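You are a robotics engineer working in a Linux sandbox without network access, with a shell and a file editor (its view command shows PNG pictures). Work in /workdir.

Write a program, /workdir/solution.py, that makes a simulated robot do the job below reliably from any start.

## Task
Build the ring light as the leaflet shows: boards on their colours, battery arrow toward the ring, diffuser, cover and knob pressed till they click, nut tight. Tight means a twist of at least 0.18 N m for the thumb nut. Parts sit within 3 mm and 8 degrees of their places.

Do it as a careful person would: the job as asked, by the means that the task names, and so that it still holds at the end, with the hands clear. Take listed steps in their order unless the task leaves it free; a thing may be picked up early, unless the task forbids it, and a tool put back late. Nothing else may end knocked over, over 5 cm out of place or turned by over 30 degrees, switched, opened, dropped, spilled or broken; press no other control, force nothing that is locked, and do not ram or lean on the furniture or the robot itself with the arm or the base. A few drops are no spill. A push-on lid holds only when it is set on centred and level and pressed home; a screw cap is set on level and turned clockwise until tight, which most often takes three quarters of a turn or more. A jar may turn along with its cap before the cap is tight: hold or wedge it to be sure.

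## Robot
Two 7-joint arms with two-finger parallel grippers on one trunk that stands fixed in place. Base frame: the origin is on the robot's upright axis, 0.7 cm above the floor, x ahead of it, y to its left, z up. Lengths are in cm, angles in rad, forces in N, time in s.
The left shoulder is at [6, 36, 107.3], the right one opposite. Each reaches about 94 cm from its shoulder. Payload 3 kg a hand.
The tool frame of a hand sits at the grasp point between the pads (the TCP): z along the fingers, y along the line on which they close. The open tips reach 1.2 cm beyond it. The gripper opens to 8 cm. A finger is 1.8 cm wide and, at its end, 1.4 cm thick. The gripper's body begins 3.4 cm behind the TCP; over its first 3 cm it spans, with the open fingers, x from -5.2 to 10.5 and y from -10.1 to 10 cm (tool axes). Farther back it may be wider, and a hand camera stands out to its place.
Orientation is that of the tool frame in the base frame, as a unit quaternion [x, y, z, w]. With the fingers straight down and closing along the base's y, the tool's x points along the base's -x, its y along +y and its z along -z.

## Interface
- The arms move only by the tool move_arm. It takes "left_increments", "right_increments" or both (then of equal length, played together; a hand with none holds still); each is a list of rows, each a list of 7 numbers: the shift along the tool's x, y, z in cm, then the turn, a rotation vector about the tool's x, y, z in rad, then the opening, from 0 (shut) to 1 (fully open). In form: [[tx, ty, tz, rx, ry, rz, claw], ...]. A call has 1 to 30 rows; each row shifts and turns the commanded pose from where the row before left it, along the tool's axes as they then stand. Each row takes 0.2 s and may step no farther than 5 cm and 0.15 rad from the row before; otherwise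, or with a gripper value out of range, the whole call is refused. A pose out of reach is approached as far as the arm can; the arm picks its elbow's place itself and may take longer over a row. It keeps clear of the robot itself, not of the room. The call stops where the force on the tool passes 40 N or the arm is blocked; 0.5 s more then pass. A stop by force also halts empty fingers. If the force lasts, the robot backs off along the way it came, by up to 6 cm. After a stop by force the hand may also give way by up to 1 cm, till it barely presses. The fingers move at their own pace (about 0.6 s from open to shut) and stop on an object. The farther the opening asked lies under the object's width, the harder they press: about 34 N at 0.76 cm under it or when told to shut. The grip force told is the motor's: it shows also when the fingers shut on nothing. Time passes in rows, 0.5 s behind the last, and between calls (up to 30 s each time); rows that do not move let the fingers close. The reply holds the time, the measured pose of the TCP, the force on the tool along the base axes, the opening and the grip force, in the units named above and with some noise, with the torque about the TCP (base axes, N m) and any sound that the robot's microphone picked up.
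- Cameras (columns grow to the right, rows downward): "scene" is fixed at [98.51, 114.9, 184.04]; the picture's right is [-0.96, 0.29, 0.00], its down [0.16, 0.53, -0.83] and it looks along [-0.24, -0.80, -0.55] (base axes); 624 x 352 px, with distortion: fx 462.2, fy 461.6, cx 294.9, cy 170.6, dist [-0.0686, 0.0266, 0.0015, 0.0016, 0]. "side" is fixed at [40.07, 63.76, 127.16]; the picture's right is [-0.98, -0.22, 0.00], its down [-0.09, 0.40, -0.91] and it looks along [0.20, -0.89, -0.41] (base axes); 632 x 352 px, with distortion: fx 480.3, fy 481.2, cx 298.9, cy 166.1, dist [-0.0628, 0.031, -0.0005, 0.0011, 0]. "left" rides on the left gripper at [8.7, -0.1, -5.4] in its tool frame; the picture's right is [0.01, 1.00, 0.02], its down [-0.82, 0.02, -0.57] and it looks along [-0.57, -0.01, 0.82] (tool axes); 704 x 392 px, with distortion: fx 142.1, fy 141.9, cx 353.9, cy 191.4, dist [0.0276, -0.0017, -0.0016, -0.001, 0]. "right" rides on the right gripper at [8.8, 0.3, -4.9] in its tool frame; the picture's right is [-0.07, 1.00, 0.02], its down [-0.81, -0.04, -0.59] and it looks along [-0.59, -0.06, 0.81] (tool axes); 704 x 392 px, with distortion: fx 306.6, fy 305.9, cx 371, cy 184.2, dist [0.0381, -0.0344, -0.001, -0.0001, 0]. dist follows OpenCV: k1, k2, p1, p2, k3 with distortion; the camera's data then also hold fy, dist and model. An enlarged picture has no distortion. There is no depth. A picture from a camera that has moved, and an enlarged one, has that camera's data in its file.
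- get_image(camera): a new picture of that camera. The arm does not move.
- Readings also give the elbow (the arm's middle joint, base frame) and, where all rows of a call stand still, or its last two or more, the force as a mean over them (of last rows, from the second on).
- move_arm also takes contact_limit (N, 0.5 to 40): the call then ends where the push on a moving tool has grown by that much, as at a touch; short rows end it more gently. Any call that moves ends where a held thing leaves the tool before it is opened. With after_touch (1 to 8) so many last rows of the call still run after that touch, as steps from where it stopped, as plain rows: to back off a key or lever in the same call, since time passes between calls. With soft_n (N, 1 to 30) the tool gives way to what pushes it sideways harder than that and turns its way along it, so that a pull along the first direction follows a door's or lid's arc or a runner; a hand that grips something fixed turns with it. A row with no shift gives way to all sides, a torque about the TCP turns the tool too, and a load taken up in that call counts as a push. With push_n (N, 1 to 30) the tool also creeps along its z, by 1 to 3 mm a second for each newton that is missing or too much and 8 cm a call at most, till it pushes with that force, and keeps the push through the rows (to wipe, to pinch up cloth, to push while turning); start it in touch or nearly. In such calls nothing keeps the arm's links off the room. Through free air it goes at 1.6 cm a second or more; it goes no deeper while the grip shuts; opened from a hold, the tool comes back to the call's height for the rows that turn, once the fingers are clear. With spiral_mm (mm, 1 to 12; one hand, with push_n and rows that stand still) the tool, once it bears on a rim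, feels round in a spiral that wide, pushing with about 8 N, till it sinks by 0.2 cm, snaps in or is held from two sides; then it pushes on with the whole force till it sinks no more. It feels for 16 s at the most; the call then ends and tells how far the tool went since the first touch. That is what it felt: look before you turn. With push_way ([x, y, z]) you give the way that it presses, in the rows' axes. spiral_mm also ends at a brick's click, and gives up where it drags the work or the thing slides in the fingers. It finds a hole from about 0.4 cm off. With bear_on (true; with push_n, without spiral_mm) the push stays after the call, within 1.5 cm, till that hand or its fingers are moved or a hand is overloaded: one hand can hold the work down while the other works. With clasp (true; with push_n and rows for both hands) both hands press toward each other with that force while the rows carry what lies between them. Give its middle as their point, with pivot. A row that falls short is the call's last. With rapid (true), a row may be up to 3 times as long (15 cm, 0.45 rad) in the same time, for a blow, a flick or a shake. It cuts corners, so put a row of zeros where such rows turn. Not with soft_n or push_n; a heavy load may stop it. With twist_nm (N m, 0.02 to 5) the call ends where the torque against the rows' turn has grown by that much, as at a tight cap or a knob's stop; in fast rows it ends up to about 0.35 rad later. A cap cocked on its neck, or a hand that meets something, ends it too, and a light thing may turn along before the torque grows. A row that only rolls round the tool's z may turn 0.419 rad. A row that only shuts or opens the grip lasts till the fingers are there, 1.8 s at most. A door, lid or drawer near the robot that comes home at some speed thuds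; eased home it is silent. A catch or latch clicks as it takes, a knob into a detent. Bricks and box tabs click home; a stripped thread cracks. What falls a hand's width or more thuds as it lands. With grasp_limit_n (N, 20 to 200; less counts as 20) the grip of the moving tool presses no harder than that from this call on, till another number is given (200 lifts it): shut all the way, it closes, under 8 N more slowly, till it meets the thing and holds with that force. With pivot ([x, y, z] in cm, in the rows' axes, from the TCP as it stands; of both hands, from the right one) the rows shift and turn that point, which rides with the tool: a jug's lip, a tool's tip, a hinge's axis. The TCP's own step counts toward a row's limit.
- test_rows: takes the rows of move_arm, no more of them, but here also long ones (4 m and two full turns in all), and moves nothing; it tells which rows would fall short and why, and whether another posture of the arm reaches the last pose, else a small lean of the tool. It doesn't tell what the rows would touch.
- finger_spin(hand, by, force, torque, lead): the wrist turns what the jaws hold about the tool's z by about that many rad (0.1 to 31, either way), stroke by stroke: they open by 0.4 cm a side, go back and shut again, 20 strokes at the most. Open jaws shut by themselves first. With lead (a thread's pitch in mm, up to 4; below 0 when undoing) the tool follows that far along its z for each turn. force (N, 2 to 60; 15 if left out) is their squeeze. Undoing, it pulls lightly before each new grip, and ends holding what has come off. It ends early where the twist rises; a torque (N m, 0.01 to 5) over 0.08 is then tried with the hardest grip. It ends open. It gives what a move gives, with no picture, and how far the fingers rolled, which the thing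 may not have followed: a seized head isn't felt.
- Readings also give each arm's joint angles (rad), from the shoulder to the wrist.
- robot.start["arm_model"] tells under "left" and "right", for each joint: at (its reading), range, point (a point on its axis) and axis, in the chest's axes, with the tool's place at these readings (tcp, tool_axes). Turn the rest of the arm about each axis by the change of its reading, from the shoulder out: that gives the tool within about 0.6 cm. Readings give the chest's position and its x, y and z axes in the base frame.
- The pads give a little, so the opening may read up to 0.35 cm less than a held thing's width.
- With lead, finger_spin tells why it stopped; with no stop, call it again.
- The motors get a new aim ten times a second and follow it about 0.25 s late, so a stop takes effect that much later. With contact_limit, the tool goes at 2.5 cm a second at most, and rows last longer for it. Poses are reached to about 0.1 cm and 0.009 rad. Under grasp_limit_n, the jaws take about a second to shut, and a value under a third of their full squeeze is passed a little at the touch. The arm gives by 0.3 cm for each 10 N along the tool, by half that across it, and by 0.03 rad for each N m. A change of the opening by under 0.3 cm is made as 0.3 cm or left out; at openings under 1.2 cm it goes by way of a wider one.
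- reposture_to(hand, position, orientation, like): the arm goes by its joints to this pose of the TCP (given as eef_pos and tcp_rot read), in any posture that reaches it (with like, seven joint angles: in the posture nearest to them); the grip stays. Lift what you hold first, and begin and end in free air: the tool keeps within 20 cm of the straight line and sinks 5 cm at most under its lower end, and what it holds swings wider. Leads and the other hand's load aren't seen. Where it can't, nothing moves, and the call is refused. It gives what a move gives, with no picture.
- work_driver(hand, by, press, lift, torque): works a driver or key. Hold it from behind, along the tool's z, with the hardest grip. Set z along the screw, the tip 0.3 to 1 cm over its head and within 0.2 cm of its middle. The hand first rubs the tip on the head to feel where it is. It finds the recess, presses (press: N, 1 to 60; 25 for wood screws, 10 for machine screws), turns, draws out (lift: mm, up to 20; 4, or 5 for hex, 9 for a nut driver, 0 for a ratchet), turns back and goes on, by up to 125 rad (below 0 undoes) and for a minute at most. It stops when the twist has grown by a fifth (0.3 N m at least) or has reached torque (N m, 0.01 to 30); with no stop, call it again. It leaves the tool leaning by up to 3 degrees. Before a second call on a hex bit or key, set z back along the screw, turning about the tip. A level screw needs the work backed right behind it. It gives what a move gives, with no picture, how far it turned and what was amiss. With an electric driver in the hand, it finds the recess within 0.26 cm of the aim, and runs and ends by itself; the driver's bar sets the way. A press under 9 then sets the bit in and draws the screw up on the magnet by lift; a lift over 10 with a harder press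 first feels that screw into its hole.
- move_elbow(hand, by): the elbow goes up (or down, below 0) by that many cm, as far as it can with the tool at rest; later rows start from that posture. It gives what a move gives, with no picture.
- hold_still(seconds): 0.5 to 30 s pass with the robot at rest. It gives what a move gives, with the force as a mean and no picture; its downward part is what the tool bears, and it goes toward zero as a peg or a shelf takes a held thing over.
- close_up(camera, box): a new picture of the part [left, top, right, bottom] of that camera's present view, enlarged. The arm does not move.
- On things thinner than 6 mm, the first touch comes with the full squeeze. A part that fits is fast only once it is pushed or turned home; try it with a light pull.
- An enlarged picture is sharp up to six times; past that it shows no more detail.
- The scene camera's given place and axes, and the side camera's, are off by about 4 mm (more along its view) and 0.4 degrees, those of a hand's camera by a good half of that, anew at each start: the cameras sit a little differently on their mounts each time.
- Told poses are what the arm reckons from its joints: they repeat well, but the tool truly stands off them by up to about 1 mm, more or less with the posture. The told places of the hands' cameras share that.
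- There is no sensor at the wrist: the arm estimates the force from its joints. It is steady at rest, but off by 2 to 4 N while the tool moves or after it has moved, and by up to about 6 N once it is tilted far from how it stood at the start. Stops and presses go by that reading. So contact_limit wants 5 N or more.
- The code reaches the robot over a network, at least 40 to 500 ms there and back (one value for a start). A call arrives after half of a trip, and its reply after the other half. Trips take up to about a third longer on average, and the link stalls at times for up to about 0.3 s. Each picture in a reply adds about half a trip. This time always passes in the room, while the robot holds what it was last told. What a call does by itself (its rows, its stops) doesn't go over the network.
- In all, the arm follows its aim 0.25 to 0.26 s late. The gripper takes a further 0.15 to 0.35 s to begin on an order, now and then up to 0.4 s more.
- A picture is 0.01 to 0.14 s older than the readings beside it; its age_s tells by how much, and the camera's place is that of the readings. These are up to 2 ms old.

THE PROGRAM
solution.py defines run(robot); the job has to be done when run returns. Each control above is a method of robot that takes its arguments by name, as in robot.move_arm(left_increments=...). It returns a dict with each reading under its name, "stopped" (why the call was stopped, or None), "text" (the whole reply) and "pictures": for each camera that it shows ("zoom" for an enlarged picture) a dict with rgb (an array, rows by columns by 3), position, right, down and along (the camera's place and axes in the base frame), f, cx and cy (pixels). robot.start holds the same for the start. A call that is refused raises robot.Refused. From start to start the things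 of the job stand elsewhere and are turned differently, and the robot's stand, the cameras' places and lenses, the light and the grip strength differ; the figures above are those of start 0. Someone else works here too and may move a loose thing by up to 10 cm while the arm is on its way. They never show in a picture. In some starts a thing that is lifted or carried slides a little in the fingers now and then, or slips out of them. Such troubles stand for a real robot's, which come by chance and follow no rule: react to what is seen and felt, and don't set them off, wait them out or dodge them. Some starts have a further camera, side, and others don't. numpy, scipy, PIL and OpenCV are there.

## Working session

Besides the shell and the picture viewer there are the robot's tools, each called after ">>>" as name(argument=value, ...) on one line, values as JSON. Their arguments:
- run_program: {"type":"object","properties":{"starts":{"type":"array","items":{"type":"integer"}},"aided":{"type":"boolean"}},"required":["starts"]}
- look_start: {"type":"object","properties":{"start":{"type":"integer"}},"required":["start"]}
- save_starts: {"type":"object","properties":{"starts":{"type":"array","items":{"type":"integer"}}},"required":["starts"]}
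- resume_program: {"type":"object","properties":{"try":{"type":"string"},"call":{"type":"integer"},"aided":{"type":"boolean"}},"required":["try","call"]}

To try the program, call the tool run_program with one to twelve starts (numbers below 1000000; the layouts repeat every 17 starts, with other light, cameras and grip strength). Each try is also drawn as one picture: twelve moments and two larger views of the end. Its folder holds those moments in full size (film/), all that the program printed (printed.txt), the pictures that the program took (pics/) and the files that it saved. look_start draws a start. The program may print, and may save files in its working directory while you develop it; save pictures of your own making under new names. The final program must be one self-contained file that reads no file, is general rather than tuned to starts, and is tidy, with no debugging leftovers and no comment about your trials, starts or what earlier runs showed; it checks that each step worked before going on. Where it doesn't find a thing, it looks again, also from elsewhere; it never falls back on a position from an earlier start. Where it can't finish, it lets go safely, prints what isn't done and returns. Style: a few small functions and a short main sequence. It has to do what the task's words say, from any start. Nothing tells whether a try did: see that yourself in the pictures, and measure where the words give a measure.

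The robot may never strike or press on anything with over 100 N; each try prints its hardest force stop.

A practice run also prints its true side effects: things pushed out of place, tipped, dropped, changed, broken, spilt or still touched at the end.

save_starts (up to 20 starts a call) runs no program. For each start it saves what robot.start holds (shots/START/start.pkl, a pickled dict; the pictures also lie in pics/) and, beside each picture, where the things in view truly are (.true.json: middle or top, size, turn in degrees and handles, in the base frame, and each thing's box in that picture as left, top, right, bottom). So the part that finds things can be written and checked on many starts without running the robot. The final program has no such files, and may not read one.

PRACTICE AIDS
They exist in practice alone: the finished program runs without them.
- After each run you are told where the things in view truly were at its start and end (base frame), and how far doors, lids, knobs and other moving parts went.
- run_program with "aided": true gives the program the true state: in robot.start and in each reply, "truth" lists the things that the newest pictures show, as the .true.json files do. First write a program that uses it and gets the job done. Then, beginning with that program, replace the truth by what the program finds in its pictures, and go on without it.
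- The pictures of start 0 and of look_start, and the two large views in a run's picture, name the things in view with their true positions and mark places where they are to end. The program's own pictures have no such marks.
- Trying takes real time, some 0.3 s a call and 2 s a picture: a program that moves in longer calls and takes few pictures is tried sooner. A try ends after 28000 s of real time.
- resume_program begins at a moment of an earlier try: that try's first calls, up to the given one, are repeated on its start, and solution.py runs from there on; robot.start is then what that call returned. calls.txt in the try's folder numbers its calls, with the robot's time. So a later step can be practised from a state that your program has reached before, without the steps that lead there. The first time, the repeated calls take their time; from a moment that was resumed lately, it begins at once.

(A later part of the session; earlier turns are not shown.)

```bash
cd /workdir && ls && wc -l src/* && cat src/a_shapes.py
```

```text
__pycache__
out
pics
runs
shots
solution.py
src
start0
tools
  244 src/a_shapes.py
  223 src/b_view.py
  170 src/c_arm.py
   95 src/d_parts.py
  187 src/e_find.py
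   76 src/f_plan.py
  150 src/g_work.py
   84 src/h_main.py
   22 src/x_exp1.py
  171 src/x_exp2.py
   12 src/x_exp3.py
   13 src/x_shim.py
   97 src/z_debug.py
 1544 total
"""Builds the ring light with the right arm and its hand camera.

Every part is found by its colours, measured by fitting its edges in a close-up, carried to
its seat on the housing, measured again in the fingers, set in by touch and then checked.
Lengths are in cm and poses are 4x4 matrices in the base frame.
"""
import copy
import itertools
import re
from collections import namedtuple
from contextlib import suppress
from dataclasses import dataclass

import cv2
import numpy as np
from scipy import ndimage
from scipy.optimize import least_squares
from scipy.spatial.transform import Rotation

inv, norm = np.linalg.inv, np.linalg.norm


class Trouble(Exception):
    """A step did not go as planned."""


# ---------------------------------------------------------------- geometry

def frame(x=0.0, y=0.0, z=0.0, yaw=0.0):
    """A level pose, turned by yaw degrees."""
    return motion([x, y, z, 0, 0, np.radians(yaw)])


def motion(step):
    """The pose (or poses) given by a shift and a rotation vector."""
    step = np.asarray(step, float)
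    pose = np.zeros(step.shape[:-1] + (4, 4))
    pose[..., :3, :3] = Rotation.from_rotvec(step[..., 3:]).as_matrix()
    pose[..., :3, 3], pose[..., 3, 3] = step[..., :3], 1
    return pose


def step_of(pose):
    """The inverse of motion."""
    return np.r_[pose[:3, 3], Rotation.from_matrix(pose[:3, :3]).as_rotvec()]


def apply(pose, points):
    return np.asarray(points, float) @ pose[:3, :3].T + pose[:3, 3]


def sized(pose, scale):
    """The pose of a part that is scale times as large as its shape."""
    return pose @ np.diag([scale, scale, scale, 1])


def rigid(pose):
    return sized(pose, 1 / norm(pose[:3, 0]))


def levelled(pose):
    return frame(*pose[:3, 3], yaw_of(pose))


def raised(pose, height):
    return frame(z=height) @ pose


def distance(pose, other):
    return norm((pose - other)[:3, 3])


def yaw_of(pose):
    return np.degrees(np.arctan2(pose[1, 0], pose[0, 0]))


def tilt_of(pose):
    return np.degrees(np.arccos(np.clip(rigid(pose)[2, 2], -1, 1)))


def wrap(angle, period=360):
    return (angle + period / 2) % period - period / 2


def rect(width, depth, x=0.0, y=0.0):
    return np.array([[-1, -1], [1, -1], [1, 1], [-1, 1]]) * [width / 2, depth / 2] + [x, y]


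def arc(radius, x=0.0, y=0.0, start=0, end=357):
    angle = np.radians(np.linspace(start, end, abs(end - start) // 3 + 1))
    return radius * np.c_[np.cos(angle), np.sin(angle)] + [x, y]


def turned(outline, angle):
    return outline @ frame(yaw=angle)[:2, :2].T


def trace(line, spacing):
    """Evenly spaced points along a line of corners, each with a point just ahead of it."""
    way = np.r_[0, np.cumsum(norm(np.diff(line, axis=0), axis=1))]
    count = 4 * int(np.ceil(way[-1] / spacing / 4))
    at = (np.arange(count) + 0.5) * way[-1] / count
    return np.transpose([np.interp(at + lead, way, axis) for lead in (0, 0.01) for axis in line.T])


# ---------------------------------------------------------------- the kit, at its nominal size

class Shape:
    """A solid made of layers: (outline, height, colour, heights at which it shows an edge)."""
    CELL = 0.025

    def __init__(self, *layers, spacing=0.2):
        corners = np.vstack([layer[0] for layer in layers])
        self.low, self.high = corners.min(0), corners.max(0)
        self.top = max(layer[1] for layer in layers)
        self.radius = norm(corners, axis=1).max()
        self.colour = layers[0][2]
        size = self.cell(self.high)[::-1] + 3
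        self.heights, self.colours = np.zeros(size, np.float32), np.zeros(size, np.uint8)
        edges = []
        for outline, height, colour, levels in layers:
            cv2.fillPoly(self.heights, [self.cell(outline)], height)
            cv2.fillPoly(self.colours, [self.cell(outline)], colour)
            lines = [np.insert([*outline, outline[0]], 2, z, axis=1) for z in levels]
            if len(outline) == 4 and len(levels) == 2:
                lines += list(np.stack(lines, 1)[:4])
            for line in lines:
                trust = (0.3 if colour in (BLACK, MAT) else 1) * (1 if line[:, 2].any() else 0.3)
                edges.append(np.insert(trace(line, spacing), 6, trust, axis=1))
        self.heights = cv2.erode(self.heights, np.ones((3, 3)))
        edges = np.vstack(edges or [np.zeros((0, 7))])
        self.points, self.ahead, self.trust = edges[:, :3], edges[:, 3:6], edges[:, 6]

    def cell(self, xy):
        return np.round((xy - self.low) / self.CELL).astype(np.int32) + 2

    def read(self, grid, xy):
        at = np.clip(self.cell(xy), 0, np.array(grid.shape[::-1]) - 1)
        return grid[at[..., 1], at[..., 0]]

    def grid(self, stride=1):
        """The points of the top side, at every stride-th cell."""
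        heights = self.heights[::stride, ::stride]
        cells = np.dstack(np.indices(heights.shape)[::-1]) * stride - 2
        return np.dstack([cells * self.CELL + self.low, heights])

    def box(self, margin):
        """The corners of a box around it."""
        return list(itertools.product(*zip([*self.low - margin, 0], [*self.high + margin, self.top])))

    def surface(self, stride):
        points = self.grid(stride)
        return points[points[..., 2] > 0]

    def joined(self, other, pose, snug):
        """This solid with another one on it. Only a snug one's edges tell where both are."""
        both, xy = copy.copy(self), apply(inv(pose), self.grid())[..., :2]
        heights = other.read(other.heights, xy)
        both.heights = np.where(heights > 0, heights + np.float32(pose[2, 3]), self.heights)
        both.colours = np.where(heights > 0, other.read(other.colours, xy), self.colours)
        both.top = both.heights.max()
        if snug:
            both.points = np.vstack([self.points, apply(pose, other.points)])
            both.ahead = np.vstack([self.ahead, apply(pose, other.ahead)])
            both.trust = np.r_[self.trust, other.trust]
        return both

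    def hides(self, points, eye):
        """Which of the points lie behind this solid, seen from the eye (all in its frame)."""
        rays = eye - points
        rise = np.where(abs(rays[:, 2]) < 1e-6, 1e-6, rays[:, 2])
        ends = np.sort(np.clip((np.array([[0], [self.top]]) - points[:, 2]) / rise, 0, 1), 0)
        way = ends[0] + (ends[1] - ends[0]) * np.linspace(0.04, 1, 40)[:, None] ** 1.5
        probe = points + way[..., None] * rays
        z = probe[..., 2]
        return ((z > 0) & (z < self.read(self.heights, probe[..., :2]) - 0.01)).any(0)


MAT, BLACK, GREY, YELLOW, BLUE, PINK = range(6)
POCKET, TRAY, SHAFT, FLOOR, HUB = 8.5, 15.3, 21.2, 1.0, 1.4


def housing_shape():
    window = np.vstack([arc(6.4, start=10, end=170), arc(1.78, start=142, end=38)])
    body = np.vstack([arc(10.6, start=14, end=346), [[23.12, -2.5], [23.12, 2.5]]])
    return Shape(
        (body, FLOOR, BLACK, [0, FLOOR]),
        (arc(10.3), 1.87, BLACK, [1.87]), (arc(10.08), FLOOR, BLACK, []),
        (arc(6.95), 1.87, BLACK, []), (arc(6.72), FLOOR, BLACK, [1.87]),
        *[(side * window, 0, MAT, [0, FLOOR]) for side in (1, -1)],
        (arc(1.78), HUB, BLACK, [HUB]), (rect(1, 1), 2.1, BLACK, []), (arc(0.3), 3.2, GREY, []),
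        *[(turned(arc(0.8, POCKET), a), FLOOR, YELLOW if a % 180 else BLUE, [FLOOR])
          for a in range(0, 360, 90)],
        (rect(6.66, 4.22, TRAY), 1.95, BLACK, [1.95]), (rect(6.14, 3.76, TRAY), FLOOR, BLACK, []),
        *[(rect(1.2, 0.8, 13.03, y), FLOOR, YELLOW, [1.02]) for y in (-0.8, 0.8)],
        (arc(0.9, SHAFT), HUB, GREY, [HUB]), (arc(0.3, SHAFT), 2.4, GREY, []),
        spacing=0.3)


def board_shape(colour):
    plate = np.vstack([arc(9.92, start=-43, end=43), arc(7.08, start=43, end=-43)])
    lamps = [turned(rect(0.5, 0.5, r), side * a)
             for r in (7.8, 9.2) for a in (14, 22, 30, 38) for side in (1, -1)]
    return Shape((plate - [POCKET, 0], 0.3, colour, [0.3]),
                 *[(lamp - [POCKET, 0], 0.3, GREY, [0.35]) for lamp in lamps],
                 (rect(1.37, 1.77), 1.68, GREY, [0.31, 1.68]), spacing=0.26)


def battery_shape():
    label = [np.array([[-1.17, 0], [-0.45, -0.74], [-0.45, 0.74]]),
             rect(2.3, 1.46, 1.28), rect(1.4, 1.03, 1.01)]
    return Shape((rect(5.9, 3.5), 2.05, GREY, [0, 2.05]),
                 *[(rect(1.3, 0.88, -2.17, y), 2.05, YELLOW, [2.11]) for y in (-0.79, 0.79)],
                 *[(mark, 2.05, GREY, [2.11]) for mark in label], spacing=0.15)


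def cradle_shape():
    return Shape((rect(2.78, 9.16), 0.78, PINK, [0, 0.78]), (rect(1.06, 1.06), 0, PINK, [0.8]),
                 *[(rect(2.5, 0.3, 0, y), 3.7, BLACK, []) for y in (-3.9, 3.9)],
                 *[(rect(2.76, 0.56, 0, y), 3.96, PINK, [0.8, 3.96]) for y in (-4.29, 4.29)],
                 spacing=0.12)


def cap_shape(radius, height, colour):
    return Shape((arc(radius), height - 0.1, colour, [0, height - 0.1]),
                 (arc(radius - 0.1), height, colour, [height]), spacing=0.08)


HOUSING = housing_shape()
BOARDS = {colour: board_shape(colour) for colour in (YELLOW, BLUE)}
DIFFUSER = Shape((arc(10.6), 2.08, GREY, []), (arc(10.47), 2.2, GREY, [2.2]),
                 (arc(6.51), 2.08, GREY, [2.2]), (arc(6.4), 0, MAT, []))
BATTERY = battery_shape()
COVER = Shape((rect(7.17, 4.77), 2.48, BLACK, [0, 2.48]), spacing=0.12)
CRADLE = cradle_shape()
NUT = cap_shape(1.3, 1.5, YELLOW)
KNOB = cap_shape(1.1, 1.6, GREY)
LEAFLET = Shape((rect(2.5, 40.3, 1.25), 0.2, GREY, []), (rect(0, 38), 0.2, GREY, [0.25]))
EASEL = Shape(*[(rect(0.5, 43, x + 0.25), 1.4 * x + 0.7, GREY, []) for x in np.arange(0, 19, 0.4)])
PALM = Shape((rect(5.2, 20), 4, GREY, []))
FINGER = Shape((np.array([[-0.1, 1.3], [1.55, 1.3], [1.55, -0.6], [2.8, -2.4], [2.8, -4],
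                          [1.0, -4], [0.8, -0.8], [-0.1, -0.8]]), 2.0, BLACK, []))
```

```bash
cd /workdir && cat src/b_view.py src/c_arm.py
```

```text
# ---------------------------------------------------------------- measuring by edges

Fit = namedtuple("Fit", "pose quality matches")
Match = namedtuple("Match", "view points normals targets weights")


class View:
    """An undistorted picture with its camera's pose, and the solids that stand in its way."""

    def __init__(self, picture, mount, blockers=()):
        self.pose = camera_pose(picture) @ mount
        self.focal = picture["f"]
        self.centre = np.array([picture["cx"], picture["cy"]]) - 0.5
        self.blockers = list(blockers)
        self.rgb = cv2.GaussianBlur(np.float32(picture["rgb"]), (0, 0), 1.1)
        self.size = np.array(self.rgb.shape[1::-1])
        light = np.sqrt(cv2.blur(self.rgb.mean(2), (7, 7)) + 10)[..., None]
        gx, gy = (cv2.Sobel(self.rgb, -1, *order) / 8 / light for order in ((1, 0), (0, 1)))
        self.tensor = np.dstack([(gx * gx).sum(2), (gx * gy).sum(2), (gy * gy).sum(2)])
        self.edges = [edge_strength(self.tensor, np.cos(a), np.sin(a))
                      for a in np.float32(np.arange(12) * np.pi / 12)]

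    def project(self, points):
        local = apply(inv(self.pose), points)
        return self.centre + self.focal * local[..., :2] / np.maximum(local[..., 2:], 0.1)

    def shown(self, shape, pose):
        """The numbers of the shape's edge points that are in sight."""
        points = apply(pose, shape.points)
        pixels = self.project(points)
        seen = ((pixels > 3) & (pixels < self.size - 4)).all(-1)
        for solid, place in self.blockers + [(shape, pose)]:
            back = inv(place)
            seen[seen] = ~solid.hides(apply(back, points[seen]), apply(back, self.pose[:3, 3]))
        return np.flatnonzero(seen)

    def outline(self, shape, poses, chosen):
        """Pixels and unit normals of the chosen edge points, at each of the poses."""
        axes, origin = np.swapaxes(poses[:, :3, :3], 1, 2), poses[:, None, :3, 3]
        pixels = self.project(shape.points[chosen] @ axes + origin)
        along = self.project(shape.ahead[chosen] @ axes + origin) - pixels
        return pixels, along[..., ::-1] * [1, -1] / (norm(along, axis=-1, keepdims=True) + 1e-9)

    def cover(self, shape, poses, chosen, reach):
        """How well the chosen points find edges within reach pixels, at each of the poses."""
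        spread = np.ones((2 * int(reach / 2) + 1,) * 2)
        maps = np.array([cv2.blur(cv2.dilate(m, spread), spread.shape) for m in self.edges])
        pixels, normals = self.outline(shape, poses, chosen)
        u, v = np.moveaxis(np.clip(np.round(pixels).astype(int), 0, self.size - 1), -1, 0)
        kind = np.round(np.arctan2(normals[..., 1], normals[..., 0]) * 12 / np.pi).astype(int)
        return maps[kind % 12, v, u] @ np.sqrt(shape.trust[chosen])

    def nearest_edges(self, pixels, normals, reach):
        """Distance, merit and strength of the best edge along each normal."""
        offsets, rows = np.arange(-14, 15), np.arange(len(pixels))
        tensor = sample(self.tensor, pixels[:, None] + offsets[:, None] * normals[:, None])
        profile = edge_strength(tensor, normals[:, :1], normals[:, 1:])
        before, here, after = profile[:, :-2], profile[:, 1:-1], profile[:, 2:]
        bend = np.maximum(2 * here - before - after, 1e-6)
        shifts = offsets[1:-1] + np.clip((after - before) / (2 * bend), -0.5, 0.5)
        merit = here * (here > before) * (here >= after) * np.exp(-(shifts.T / reach).T ** 2 / 2)
        return [values[rows, merit.argmax(1)] for values in (shifts, merit, here)]


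def camera_pose(picture):
    pose = np.eye(4)
    axes = np.column_stack([picture[name] for name in ("right", "down", "along")])
    pose[:3, :3], pose[:3, 3] = Rotation.from_matrix(axes).as_matrix(), picture["position"]
    return pose


def sample(image, pixels):
    return cv2.remap(image, np.float32(pixels), None, cv2.INTER_LINEAR)


def edge_strength(tensor, nx, ny):
    """How clearly (0 to 1) an edge runs across the direction nx, ny."""
    xx, xy, yy = np.moveaxis(tensor, -1, 0)
    across = np.maximum(nx * nx * xx + 2 * nx * ny * xy + ny * ny * yy, 0)
    contrast = np.maximum(np.sqrt(across) - np.sqrt(abs(xx + yy - across)) - 0.08, 0)
    return contrast / (contrast + 0.5)


def in_sight(views, shape, pose):
    sights = [(view, view.shown(shape, pose)) for view in views]
    return [(view, chosen) for view, chosen in sights if len(chosen) > 10]


def search(views, shape, placed, span):
    """The step within span at which the shape's edges best cover those of the pictures."""
    random, free = np.random.default_rng(0), np.count_nonzero(span)
    best, limit, travel = np.zeros((1, 6)), span, np.inf
    while free and travel > 4:
        steps = np.resize(best, (100 * free ** 2, 6))
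        steps = np.vstack([best, steps + span * random.uniform(-1, 1, steps.shape)])
        steps = np.clip(steps, -limit, limit)
        scores, travel = np.zeros(len(steps)), 0
        for view, chosen in in_sight(views, shape, placed(best[0])):
            chosen = random.permutation(chosen)[:160]
            pixels = view.outline(shape, placed(best[0] + np.eye(7, 6) * span), chosen)[0]
            travel = norm(pixels - pixels[-1], axis=2).mean(1).max()
            scores += view.cover(shape, placed(steps), chosen, travel * free / 14)
        best, span = steps[np.argsort(-scores)[:4 * free]], span * (0.2 + 0.07 * free)
    return best[0]


def fit(views, shape, pose, axes, span, slack=0.0):
    """Fits the shape's edges to the pictures.

    It may shift along and turn about the axes by span and, in the last fine steps, by slack.
    """
    def placed(steps):
        return axes @ motion(steps) @ inv(axes) @ pose

    step = search(views, shape, placed, np.array(span, float))
    prior = np.diag(1 / (np.maximum(span, slack) + 1e-6) ** 2)
    sights = in_sight(views, shape, placed(step))
    for width in (2.5, 2, 1.5, 1.2, 1, 1, 1):
        poses = placed(step + 1e-4 * np.eye(7, 6))
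        stiffness, pull, matches, found, sought = prior, -prior @ step, [], 0, 1e-6
        for view, chosen in sights:
            points, trust = shape.points[chosen], shape.trust[chosen]
            pixels, normals = view.outline(shape, poses, chosen)
            slopes = ((pixels[:-1] - pixels[-1]) * normals[-1]).sum(2) / 1e-4
            pixels, normals = pixels[-1], normals[-1]
            depth = norm(apply(poses[-1], points) - view.pose[:3, 3], axis=1)
            blur = np.hypot(0.9, 0.022 * view.focal / depth)
            shift, merit, strength = view.nearest_edges(pixels, normals, width * blur)
            weights = trust * merit * strength / blur ** 2
            stiffness, pull = stiffness + slopes * weights @ slopes.T, pull + slopes * weights @ shift
            found, sought = found + trust @ np.minimum(merit / 0.4, 1), sought + trust.sum()
            matches.append(Match(view, points, normals, pixels + shift[:, None] * normals, weights))
        step = step + np.linalg.solve(stiffness, pull)
    return Fit(placed(step), found / sought, matches)


def adjust(matches, pose):
    """The level pose and size of a thing, and the change of the camera's mount, that make
    the matches of several views agree."""
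    def result(x):
        return sized(pose @ frame(*x[:4]), 1 + x[4]), motion(x[5:] * np.repeat([0.3, 0.005], 3))

    def misses(x):
        place, mount = result(x)
        parts = [3 * x[5:]]
        for view, points, normals, targets, weights in matches:
            pixels = view.project(apply(view.pose @ inv(view.pose @ mount) @ place, points))
            parts.append(((pixels - targets) * normals).sum(1) * np.sqrt(weights))
        return np.concatenate(parts)

    return result(least_squares(misses, np.zeros(11)).x)


# ---------------------------------------------------------------- finding by colour

CORNER, EXTENT, CELL = np.array([35.0, -85.0]), np.array([80.0, 125.0]), 0.25
CHART = CORNER + CELL * np.dstack(np.indices((EXTENT / CELL).astype(int)))


def overhead(view, height):
    """The picture laid flat at a height: redness, blueness and brightness as logarithms.

    Places outside the picture, and in its lower part where the fingers are, are masked.
    """
    pixels = view.project(np.insert(CHART, 2, height, axis=2))
    limit = np.minimum(view.size - 2, view.centre + view.focal * np.array([9, 0.28]))
    unseen = ((pixels < 1) | (pixels > limit)).any(2)
    red, green, blue = np.moveaxis(np.log(sample(view.rgb, pixels) + 4), 2, 0)
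    return np.ma.array([red - green, blue - green, np.maximum(red, green)], mask=[unseen] * 3)


def usual_tint(views, height, where=True):
    """The median redness, blueness and brightness of some places."""
    return np.median(np.hstack([shades.data[:, where & ~shades.mask[0]]
                                for shades in (overhead(view, height) for view in views)]), 1)


def likeness(views, height, colour, tint):
    """How much (0 to 1) each place shows the colour, given the mat's tint."""
    maps = []
    for view in views:
        shades = overhead(view, height)
        mat = (np.hypot(shades[0] - tint[0], shades[1] - tint[1]) < 0.09).filled(False)
        ground = np.median(shades.data[:, mat], 1) if mat.sum() > 200 else tint
        red, blue, light = shades - ground[:, None, None]
        lit = np.clip((light + 1.1) / 0.4, 0, 1)
        maps.append(np.clip({MAT: (0.12 - np.hypot(red, blue)) / 0.05 * lit,
                             BLACK: (-light - 0.4) / 0.5,
                             GREY: np.minimum((red + blue - 0.07) / 0.12,
                                              (0.17 - abs(red - 0.12)) / 0.07).clip(0, 1) * lit,
                             YELLOW: (-blue - 0.15) / 0.3,
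                             BLUE: (blue - red - 0.2) / 0.3,
                             PINK: np.minimum((red - 0.25) / 0.15, blue / 0.15)}[colour], 0, 1))
    return np.float32(np.ma.mean(np.ma.array(maps), 0).filled(0))


def work_level(views):
    """The height at which the pictures, laid flat, agree best."""
    def agreement(height):
        details = []
        for shades in (overhead(view, height) for view in views):
            inner = cv2.erode(np.uint8(~shades.mask[2]), np.ones((17, 17)))
            fine, coarse = (cv2.GaussianBlur(shades.data[2], (0, 0), s) for s in (1, 3))
            details.append(inner * np.tanh(8 * (fine - coarse)))
        return sum((a * b).sum() for a, b in itertools.combinations(details, 2))

    return max(views[0].pose[2, 3] - np.arange(28, 56, 0.7), key=agreement)


def candidates(chart, shape, scale, turns, count):
    """(score, x, y, yaw) of the places where a chart of likeness best shows the shape."""
    reach = int((shape.radius * scale + 1.5) / CELL)
    offsets = (np.dstack(np.indices((2 * reach + 1,) * 2)) - reach) * CELL / scale
    scores = []
    for turn in turns:
        inside = np.float32(shape.read(shape.colours, turned(offsets, -turn)) == shape.colour)
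        around = cv2.dilate(inside, cv2.getStructuringElement(cv2.MORPH_ELLIPSE, (11, 11))) - inside
        scores.append(cv2.filter2D(chart, -1, inside / inside.sum() - around / around.sum()))
    best, turn = np.max(scores, 0), np.argmax(scores, 0)
    peaks = np.argwhere((best == ndimage.maximum_filter(best, 13)) & (best > 0.12))
    found = [(best[i, j], *CHART[i, j], turns[turn[i, j]]) for i, j in peaks]
    return sorted(found, reverse=True)[:count]



# ---------------------------------------------------------------- the arm

OPEN = 8.0


def hand(x, y, z, yaw, pitch=0.0):
    """A tool pose with the fingers down, leaning by pitch degrees toward the camera's side."""
    return frame(x, y, z, yaw) @ motion([0, 0, 0, 0, np.radians(180 + pitch), 0])


def hand_solids(tool, width):
    """The palm and both fingers as solids with their poses."""
    fingers = [[[0, 0, 1, -1], [side, 0, 0, side * width / 2], [0, 1, 0, 0], [0, 0, 0, 1]]
               for side in (1, -1)]
    return [(PALM, tool @ frame(z=-7.1))] + [(FINGER, tool @ finger) for finger in fingers]


def box_points(low, high, spacing):
    axes = [np.linspace(a, b, int((b - a) / spacing) + 2) for a, b in zip(low, high)]
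    points = np.array(list(itertools.product(*axes)))
    return points[((points == low) | (points == high)).any(1)]


BODY = np.vstack([box_points([-2.6, -10.5, -4.5], [2.6, 10.5, -3.25], 0.7),
                  box_points([-5.5, -2.1, -7.5], [10.9, 2.1, -3.25], 0.7),
                  box_points([-3.6, -10.6, -9], [3.6, 10.6, -4.5], 2),
                  box_points([-6, -6, -28], [6, 6, -9], 4)])
PAD = np.vstack([box_points([-0.92, 0, -0.6], [0.92, 1.42, 1.22], 0.4),
                 box_points([-1.05, 1, -3.4], [1.05, 2.75, -2], 0.6)])


def hand_points(opening):
    """Points on the outside of the hand, in the tool's frame."""
    pad = PAD + [0, opening / 2, 0]
    return np.vstack([BODY, pad, pad * [1, -1, 1]])


class Arm:
    """One arm. It keeps the last reading, and the pose and opening that it was last told."""

    def __init__(self, robot, side):
        self.robot, self.side, self.reading = robot, side, robot.start
        self.shoulder = np.add(robot.start["chest position"],
                               robot.start["arm_model"][side]["point"][1])
        self.lens = robot.start["pictures"][side]
        self.camera = inv(self.pose) @ camera_pose(self.lens)
        self.aim, self.opening, self.clicked = self.pose, OPEN, False
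        self.unloaded = self.read("ft_force")

    def read(self, name):
        return np.array(self.reading[f"{self.side}_{name}"])

    @property
    def pose(self):
        return motion([*self.read("eef_pos"), *Rotation.from_quat(self.read("tcp_rot")).as_rotvec()])

    @property
    def width(self):
        return self.read("gripper_width")

    def bearing(self, pose):
        x, y, _ = pose[:3, 3] - self.shoulder
        return np.degrees(np.arctan2(y, x))

    def twist(self, pose):
        """How many degrees the wrist stands from the middle of its range at this pose."""
        return wrap(np.degrees(np.arctan2(-pose[0, 1], pose[1, 1])) - self.bearing(pose) - 45)

    def stretch(self, pose):
        """How far the wrist is from the shoulder at this pose."""
        x, y, z = (self.shoulder - pose[:3, 3]) @ pose[:3, :3]
        return np.hypot(np.hypot(x, y) - 8.8, z + 20.7)

    def strain(self, pose):
        """How near a pose is to the arm's limits; infinite beyond them."""
        stretch, twist = self.stretch(pose), abs(self.twist(pose))
        if stretch > 70.8 or twist > 156:
            return np.inf
        return max(0, stretch - 67) / 2 + (twist / 140) ** 4

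    def line(self, start, goal, stride):
        """Poses from start to goal, turning the way that the wrist allows."""
        ends = []
        for pose in (start, goal):
            level = [*pose[:3, 3], self.twist(pose) + self.bearing(pose) + 45]
            ends.append(np.r_[level, step_of(inv(hand(*level)) @ pose)])
        way = ends[1] - ends[0]
        turn = np.radians(abs(way[3])) + norm(way[7:])
        count = int(max(norm(way[:3]) / stride, turn / min(0.14, stride))) + 1
        return [hand(*at[:4]) @ motion(at[4:]) for at in np.linspace(*ends, count + 1)[1:]]

    def path(self, goals, stride):
        """Poses from where it was last told to be through all the goals."""
        poses = [self.aim]
        for goal in goals:
            poses += self.line(poses[-1], goal, stride)
        return poses

    def move(self, *goals, stride=4.0, **options):
        """Goes through the goals in straight lines; tells why it stopped early, if it did."""
        poses = self.path(goals, stride)
        rows = [[*step_of(inv(a) @ b).tolist(), self.opening / OPEN]
                for a, b in zip(poses, poses[1:])]
        for first in range(0, len(rows), 30):
            options[f"{self.side}_increments"] = rows[first:first + 30]
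            self.reading = self.robot.move_arm(**options)
            self.clicked |= bool(re.search("heard:.*(snap|click)", self.reading["text"]))
            if self.reading["stopped"]:
                self.aim = self.pose
                return self.reading["stopped"]
        self.aim = poses[-1]
        return None

    def reach(self, *goals, **options):
        """A move through free air, which has to arrive."""
        stopped, miss = self.move(*goals, **options), distance(goals[-1], self.pose)
        if miss > 0.3:
            self.aim = self.pose
        if stopped or miss > 1:
            raise Trouble(stopped or "the arm fell short")

    def shift(self, way, **options):
        return self.move(frame(*way) @ self.aim, **options)

    def settle(self, goal, point=(0, 0, 0)):
        """Brings a point of the tool exactly to where the goal has it, against joint friction."""
        self.reach(goal, stride=1.5)
        for _ in range(5):
            miss = apply(goal, point) - apply(self.pose, point)
            if norm(miss * [1, 1, 0.3]) < 0.035:
                break
            self.shift(0.7 * miss)

    def bear(self, force):
        """Creeps up or down till it presses with this force, giving way to the sides."""
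        for _ in range(20):
            load = self.read("ft_force") - self.unloaded - [0, 0, force]
            sideways = load[:2] - np.clip(load[:2], -3, 3)
            if abs(load[2]) < 1.5 or self.shift([*0.01 * sideways, 0.035 * max(load[2], -8)]):
                break

    def touch_down(self, force):
        """Comes down from just above something till it presses on it with this force."""
        self.shift([0, 0, -0.25])
        self.unloaded = self.read("ft_force")
        self.bear(force)

    def ease(self):
        """Takes the load off the tool where it stands."""
        for _ in range(4):
            load = self.read("ft_force") - self.unloaded
            if load[2] > 2:
                self.shift(load * [0.01, 0.01, 0.035])
        self.aim = self.pose

    def grip(self, opening):
        self.opening = float(np.clip(opening, 0, OPEN))
        self.move(self.aim)

    def picture(self, points):
        """A close-up of the region that holds the points, as far as the camera sees it."""
        local = apply(inv(self.pose @ self.camera), points)
        rays = local[:, :2] / np.maximum(local[:, 2:], 0.5)
        lens, size = self.lens, np.array(self.lens["rgb"].shape[1::-1])
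        pixels = np.clip(rays, [-1.1, -0.65], [1.1, 0.95]) * lens["f"] + [lens["cx"], lens["cy"]]
        low = np.clip(pixels.min(0), 0, size - 40)
        box = [int(edge) for edge in (*low, *np.clip(pixels.max(0), low + 30, size))]
        return self.robot.close_up(camera=self.side, box=box)["pictures"]["zoom"]
```

```bash
cd /workdir && cat src/d_parts.py src/e_find.py
```

```text
# ---------------------------------------------------------------- what is known of the work place

# A way to hold a part: the pose of the fingertips in its frame, its width there, and how poor a
# hold it is. One of MAKESHIFT or more serves only to bring the part to a better place.
Hold = namedtuple("Hold", "tips width cost")
ROUND, MAKESHIFT = 15, 5


@dataclass(eq=False)
class Part:
    name: str
    shape: Shape
    seats: list = ()     # its places in the housing's frame
    holds: list = ()
    period: int = 360    # the turn after which it looks the same
    entry: float = 1.0   # how far above its seat it can first meet the housing
    rest: float = 0.45   # how far above its seat it may stand once it is set in
    fasten: object = None
    pose: np.ndarray = None

    def leeway(self, shift, rise, tilt, turn):
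        """A span for fitting it; a round part has no turn to find."""
        return [shift, shift, rise, tilt, tilt, turn * (self.period > ROUND)]


class Bench:
    """The working arm, the things in front of it, and what it holds."""

    def __init__(self, robot, parts):
        self.arm, self.mount = Arm(robot, "right"), np.eye(4)
        self.housing, self.easel, self.loose = Part("housing", HOUSING), Part("easel", EASEL), parts
        self.level, self.scale, self.counter = 0.0, 1.0, np.inf
        self.tint = self.mat = self.held = self.grip = self.grip_quality = None

    def solids(self, but=None):
        if self.held:
            self.held.pose = self.arm.pose @ self.grip
        return [(part.shape, part.pose) for part in [self.housing, self.easel, *self.loose]
                if part is not but and part.pose is not None]

    def look(self, points, part=None):
        """A view of the points, in which everything but the part may be in the way."""
        blockers = hand_solids(self.arm.pose, self.arm.width) + (self.solids(part) if part else [])
        return View(self.arm.picture(points), self.mount, blockers)


class Relief:
    """The height of all that stands on and beside the bench, widened by a margin."""
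    CELL = 0.1

    def __init__(self, bench, margin, but=None):
        floor = min(bench.level, but.pose[2, 3]) if but else bench.level
        self.heights = np.full((EXTENT / self.CELL).astype(int), floor, np.float32)
        self.heights[:, self.cell(np.array([0, bench.counter]))[1] + 1:] += 30
        for shape, pose in bench.solids(but):
            points = apply(pose, shape.surface(3))
            np.maximum.at(self.heights, self.cell(points), np.float32(points[:, 2]))
        brush = cv2.getStructuringElement(cv2.MORPH_ELLIPSE, (2 * round(margin / self.CELL) + 1,) * 2)
        self.heights = cv2.dilate(self.heights, brush)

    def cell(self, points):
        at = np.clip((points[..., :2] - CORNER) / self.CELL, 0, np.array(self.heights.shape) - 1)
        return at[..., 0].astype(int), at[..., 1].astype(int)

    def height(self, points):
        return self.heights[self.cell(points)]

    def gap(self, pose, points):
        points = apply(pose, points)
        return (points[:, 2] - self.height(points)).min()


def travel(bench, goal):
    """Goes to a goal on a low way that keeps the hand and its load clear of everything."""
    arm, relief, stride = bench.arm, Relief(bench, 1.0, bench.held), 1.5 if bench.held else 4
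    cloud = np.vstack([hand_points(arm.width), hand_points(arm.opening)])
    if bench.held:
        cloud = np.vstack([cloud, apply(bench.grip, bench.held.shape.surface(16) * [1, 1, 0])])

    def route(radius):
        ways = [(pose[:3, 3] - arm.shoulder)[:2] for pose in (arm.aim, goal)]
        inward = [frame(*way * min(0, radius / norm(way) - 1)) for way in ways]
        path = np.array(arm.path([inward[0] @ arm.aim, inward[1] @ goal, goal], 0.8 * stride))
        lowest = np.array([pose[2, 3] + 0.7 * stride - relief.gap(pose, cloud) for pose in path])
        apart = abs(np.subtract(*np.indices((len(path),) * 2)))
        lowest = (lowest - 0.8 * np.maximum(apart - 1, 0)).max(1)
        path[:, 2, 3] = lowest if bench.held else np.maximum(lowest, path[:, 2, 3])
        return len(path) + 3 * path[:, 2, 3].max() + 50 * max(71, *map(arm.stretch, path)), path

    path = min(map(route, (99, 74, 66, 58)), key=lambda option: option[0])[1]
    for leg in (path[:1], path[1:], [goal]):
        if not np.allclose(arm.aim, leg[-1]):
            arm.reach(*leg, stride=stride)


# ---------------------------------------------------------------- finding and measuring the things

SURE = 0.5
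STANDS = (0, -18, 12)


def survey(bench, stand):
    """Wide pictures of the whole work place, from stations turned about the shoulder by stand."""
    arm, views = bench.arm, []
    arm.opening = OPEN
    for bearing, pitch in ((-12, 14), (28, 14), (32, 0), (10, 0), (-14, 0)):
        travel(bench, frame(*arm.shoulder, stand + bearing) @ hand(60 - 0.3 * pitch, 0, 5, 0, pitch))
        views.append(bench.look(apply(arm.pose @ arm.camera, [[-0.8, -0.6, 1], [0.8, 0.3, 1]])))
    return views


def look_from(bench, part, pose, yaw, pitch=0, aside=0):
    """A view of the part at this pose, with the hand turned and, as near as it can, leaning so."""
    arm, relief = bench.arm, Relief(bench, 1.0)
    corners = apply(pose, part.shape.box(2))
    away = 15 + 0.38 * norm(corners[0] - corners[-1])
    arm.opening = OPEN
    for lean in sorted(range(-45, 61, 3), key=lambda lean: abs(lean - pitch)):
        tool = hand(0, 0, 0, yaw, lean)
        target = apply(tool @ arm.camera, [aside, -0.14 * away, away])
        tool = frame(*corners.mean(0) - target) @ tool
        if arm.strain(tool) < np.inf and relief.gap(tool, hand_points(OPEN)) > 1:
            travel(bench, tool)
            return [bench.look(corners, part)]
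    return []


def best_fit(views, shape, poses, span):
    fits = [fit(views, shape, pose, rigid(pose), span) for pose in poses]
    return max(fits, key=lambda found: found.quality, default=Fit(None, 0, []))


def sightings(bench, views, part, lifts=(0,)):
    """Poses at which the views show the part's colour and outline, the likeliest first."""
    shape, found, poses = part.shape, [], []
    face = np.median(shape.heights[shape.colours == shape.colour]) * bench.scale
    claimed = Relief(bench, 0).height(CHART) > bench.level + 9
    for other, pose in bench.solids(part):
        places = apply(inv(pose), np.insert(CHART, 2, pose[2, 3], axis=2))[..., :2]
        claimed |= other.read(other.colours, places) == shape.colour
    for lift in lifts:
        chart = likeness(views, bench.level + lift + face, shape.colour, bench.tint)
        chart[ndimage.binary_dilation(claimed, iterations=2)] = 0
        found += [(score, x, y, bench.level + lift, yaw) for score, x, y, yaw in
                  candidates(chart, shape, bench.scale, range(0, part.period, 5), 4)]
    for _, *place in sorted(found, reverse=True):
        if all(norm(pose[:2, 3] - place[:2]) > 2 for pose in poses):
            poses.append(sized(frame(*place), bench.scale))
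    return poses[:4]


def take_stock(bench, views):
    """Notes where the loose parts lie, as far as wide views tell."""
    for part in bench.loose:
        span = part.leeway(1, 0.3, 0, 0.15)
        if part.pose is None or best_fit(views, part.shape, [part.pose], span).quality < SURE:
            found = best_fit(views, part.shape, sightings(bench, views, part), span)
            if found.quality > 0.8 * SURE:
                part.pose = found.pose


def examine(bench, part, guess):
    """Measures the part from two sides, lying as guessed or aslant; tells if it is there."""
    views = [view for turn in (-40, 45)
             for view in look_from(bench, part, guess, bench.arm.bearing(guess) + turn)]
    starts = [guess, guess @ frame(yaw=180)] if part.shape is BATTERY else [guess]
    found = best_fit(views, part.shape, starts, part.leeway(1, 0.4, 0, 0.15))
    if found.quality < 0.85 and part is not bench.housing:
        aslant = best_fit(views, part.shape, starts + [found.pose], part.leeway(1.2, 1.2, 0.4, 0.25))
        found = aslant if aslant.quality > found.quality + 0.06 else found
    if found.quality > 1.15 * SURE:
        part.pose = found.pose
    return found.quality > 1.15 * SURE


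def locate(bench, part):
    """Measures the part where it was last; failing that, looks for it from several stands."""
    if part.pose is not None and examine(bench, part, part.pose):
        return
    for stand in STANDS:
        views = survey(bench, stand)
        take_stock(bench, views)
        if any(examine(bench, part, guess) for guess in sightings(bench, views, part, (0, 1.2, 2.4))):
            return
    raise Trouble(f"the {part.name} is not to be seen")


def track(bench, part, views, spot=None, rise=0.15):
    """Adds a close view of the part (or of a spot on it) to the views, and refines its pose."""
    axes = rigid(part.pose if spot is None else part.pose @ spot)
    around = part.shape.box(1.2) if spot is None else np.insert(arc(9), 2, 0, axis=1)
    views.append(bench.look(apply(axes, around), part))
    found = fit(views[-1:], part.shape, part.pose, axes, part.leeway(0.4, 0, 0, 0.03))
    if found.quality < 0.8 * SURE:
        raise Trouble(f"the {part.name} is no longer where it was")
    part.pose = fit(views, part.shape, found.pose, axes, part.leeway(0.15, rise, 0, 0.01)).pose
    return found.quality


def check_grip(bench):
    """Makes sure that the part is still held, and measures how far it has slid."""
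    arm, part = bench.arm, bench.held
    before = arm.pose @ bench.grip
    view = bench.look(apply(before, part.shape.box(1.5)), part)
    for slide in (0, 0.1, 0.3, 0.9):
        found = fit([view], part.shape, before, arm.pose, slide * np.array([1, 0.3, 1, 0, 0.3, 0]))
        if found.quality > 0.87 * bench.grip_quality and arm.width > 0.4:
            bench.grip = inv(arm.pose) @ found.pose
            return
    raise Trouble(f"the {part.name} has slipped")


def find_housing(bench, views):
    """Finds the bench's level, and the housing and its size, in wide views."""
    bench.level = work_level(views) - 0.6
    bench.tint = usual_tint(views, bench.level)
    guesses = [sized(guess, scale) for guess in sightings(bench, views, bench.housing)[:2]
               for scale in np.arange(0.9, 1.11, 0.025)]
    found = best_fit(views, HOUSING, guesses, bench.housing.leeway(1.2, 1, 0, 0.08))
    if found.quality > 0.7 * SURE:
        bench.housing.pose = found.pose
    return found.quality > 0.7 * SURE


def find_surroundings(bench, views):
    """Finds the mat, the leaflet that leans at its back and the counter on its left."""
    radius = norm(CHART - bench.housing.pose[:2, 3], axis=2)
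    bench.tint = usual_tint(views, bench.level, abs(abs(radius - POCKET) - 4.5) < 1)
    green, paper = (likeness(views, bench.level, colour, bench.tint) for colour in (MAT, GREY))
    patches = ndimage.label(ndimage.binary_opening(green > 0.6, iterations=2))[0]
    bench.mat = patches == np.bincount(patches[patches > 0]).argmax()
    bench.counter = CHART[bench.mat][:, 1].max() + 3.5
    border = paper * ~bench.mat * np.roll(bench.mat, 10, axis=0)
    feet = [frame(x, y, bench.level, yaw)
            for _, x, y, yaw in candidates(border, LEAFLET, 1, range(-30, 31), 1)]
    bench.easel.pose = best_fit(views, LEAFLET, feet, [1, 0, 0, 0, 0, 0.03]).pose


def calibrate(bench):
    """Looks at the housing from all round to learn its size and how the camera truly sits."""
    housing = bench.housing
    views = [view for stand in ((0, 0, 14), (0, 0, -14), (-80, 12, 0), (90, 12, 8), (180, 42, 0))
             for view in look_from(bench, housing, housing.pose, *stand)]
    for reach in (1, 0.2, 0.1):
        matches = [match for view in views for match in fit(
            [view], HOUSING, housing.pose, rigid(housing.pose),
            housing.leeway(reach, reach, 0, reach / 25), housing.leeway(1, 1, 0.02, 0.04)).matches]
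        housing.pose, change = adjust(matches, housing.pose)
        bench.mount = bench.mount @ change
        for view in views:
            view.pose = view.pose @ change
    bench.level, bench.scale = housing.pose[2, 3], norm(housing.pose[:3, 0])
    return views


def read_pockets(bench, views):
    """Gives the boards of each colour the two pockets whose dots show it."""
    pockets = [frame(yaw=turn) @ frame(POCKET, 0, FLOOR) for turn in range(0, 360, 90)]
    for colour, shape in BOARDS.items():
        chart = likeness(views, bench.level + FLOOR, colour, bench.tint)
        pockets.sort(key=lambda pocket: chart[
            norm(CHART - (bench.housing.pose @ pocket)[:2, 3], axis=2) < 0.6].mean())
        free = pockets[2:]
        for part in bench.loose:
            if part.shape is shape:
                part.seats = free


def set_up(bench):
    for stand in STANDS:
        views = survey(bench, stand)
        if find_housing(bench, views):
            find_surroundings(bench, views)
            read_pockets(bench, calibrate(bench))
            for view in views:
                view.pose = view.pose @ bench.mount
            take_stock(bench, views)
            bench.mat |= Relief(bench, 1.5).height(CHART) > bench.level + 0.1
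            return
    raise Trouble("the housing is not to be seen")
```

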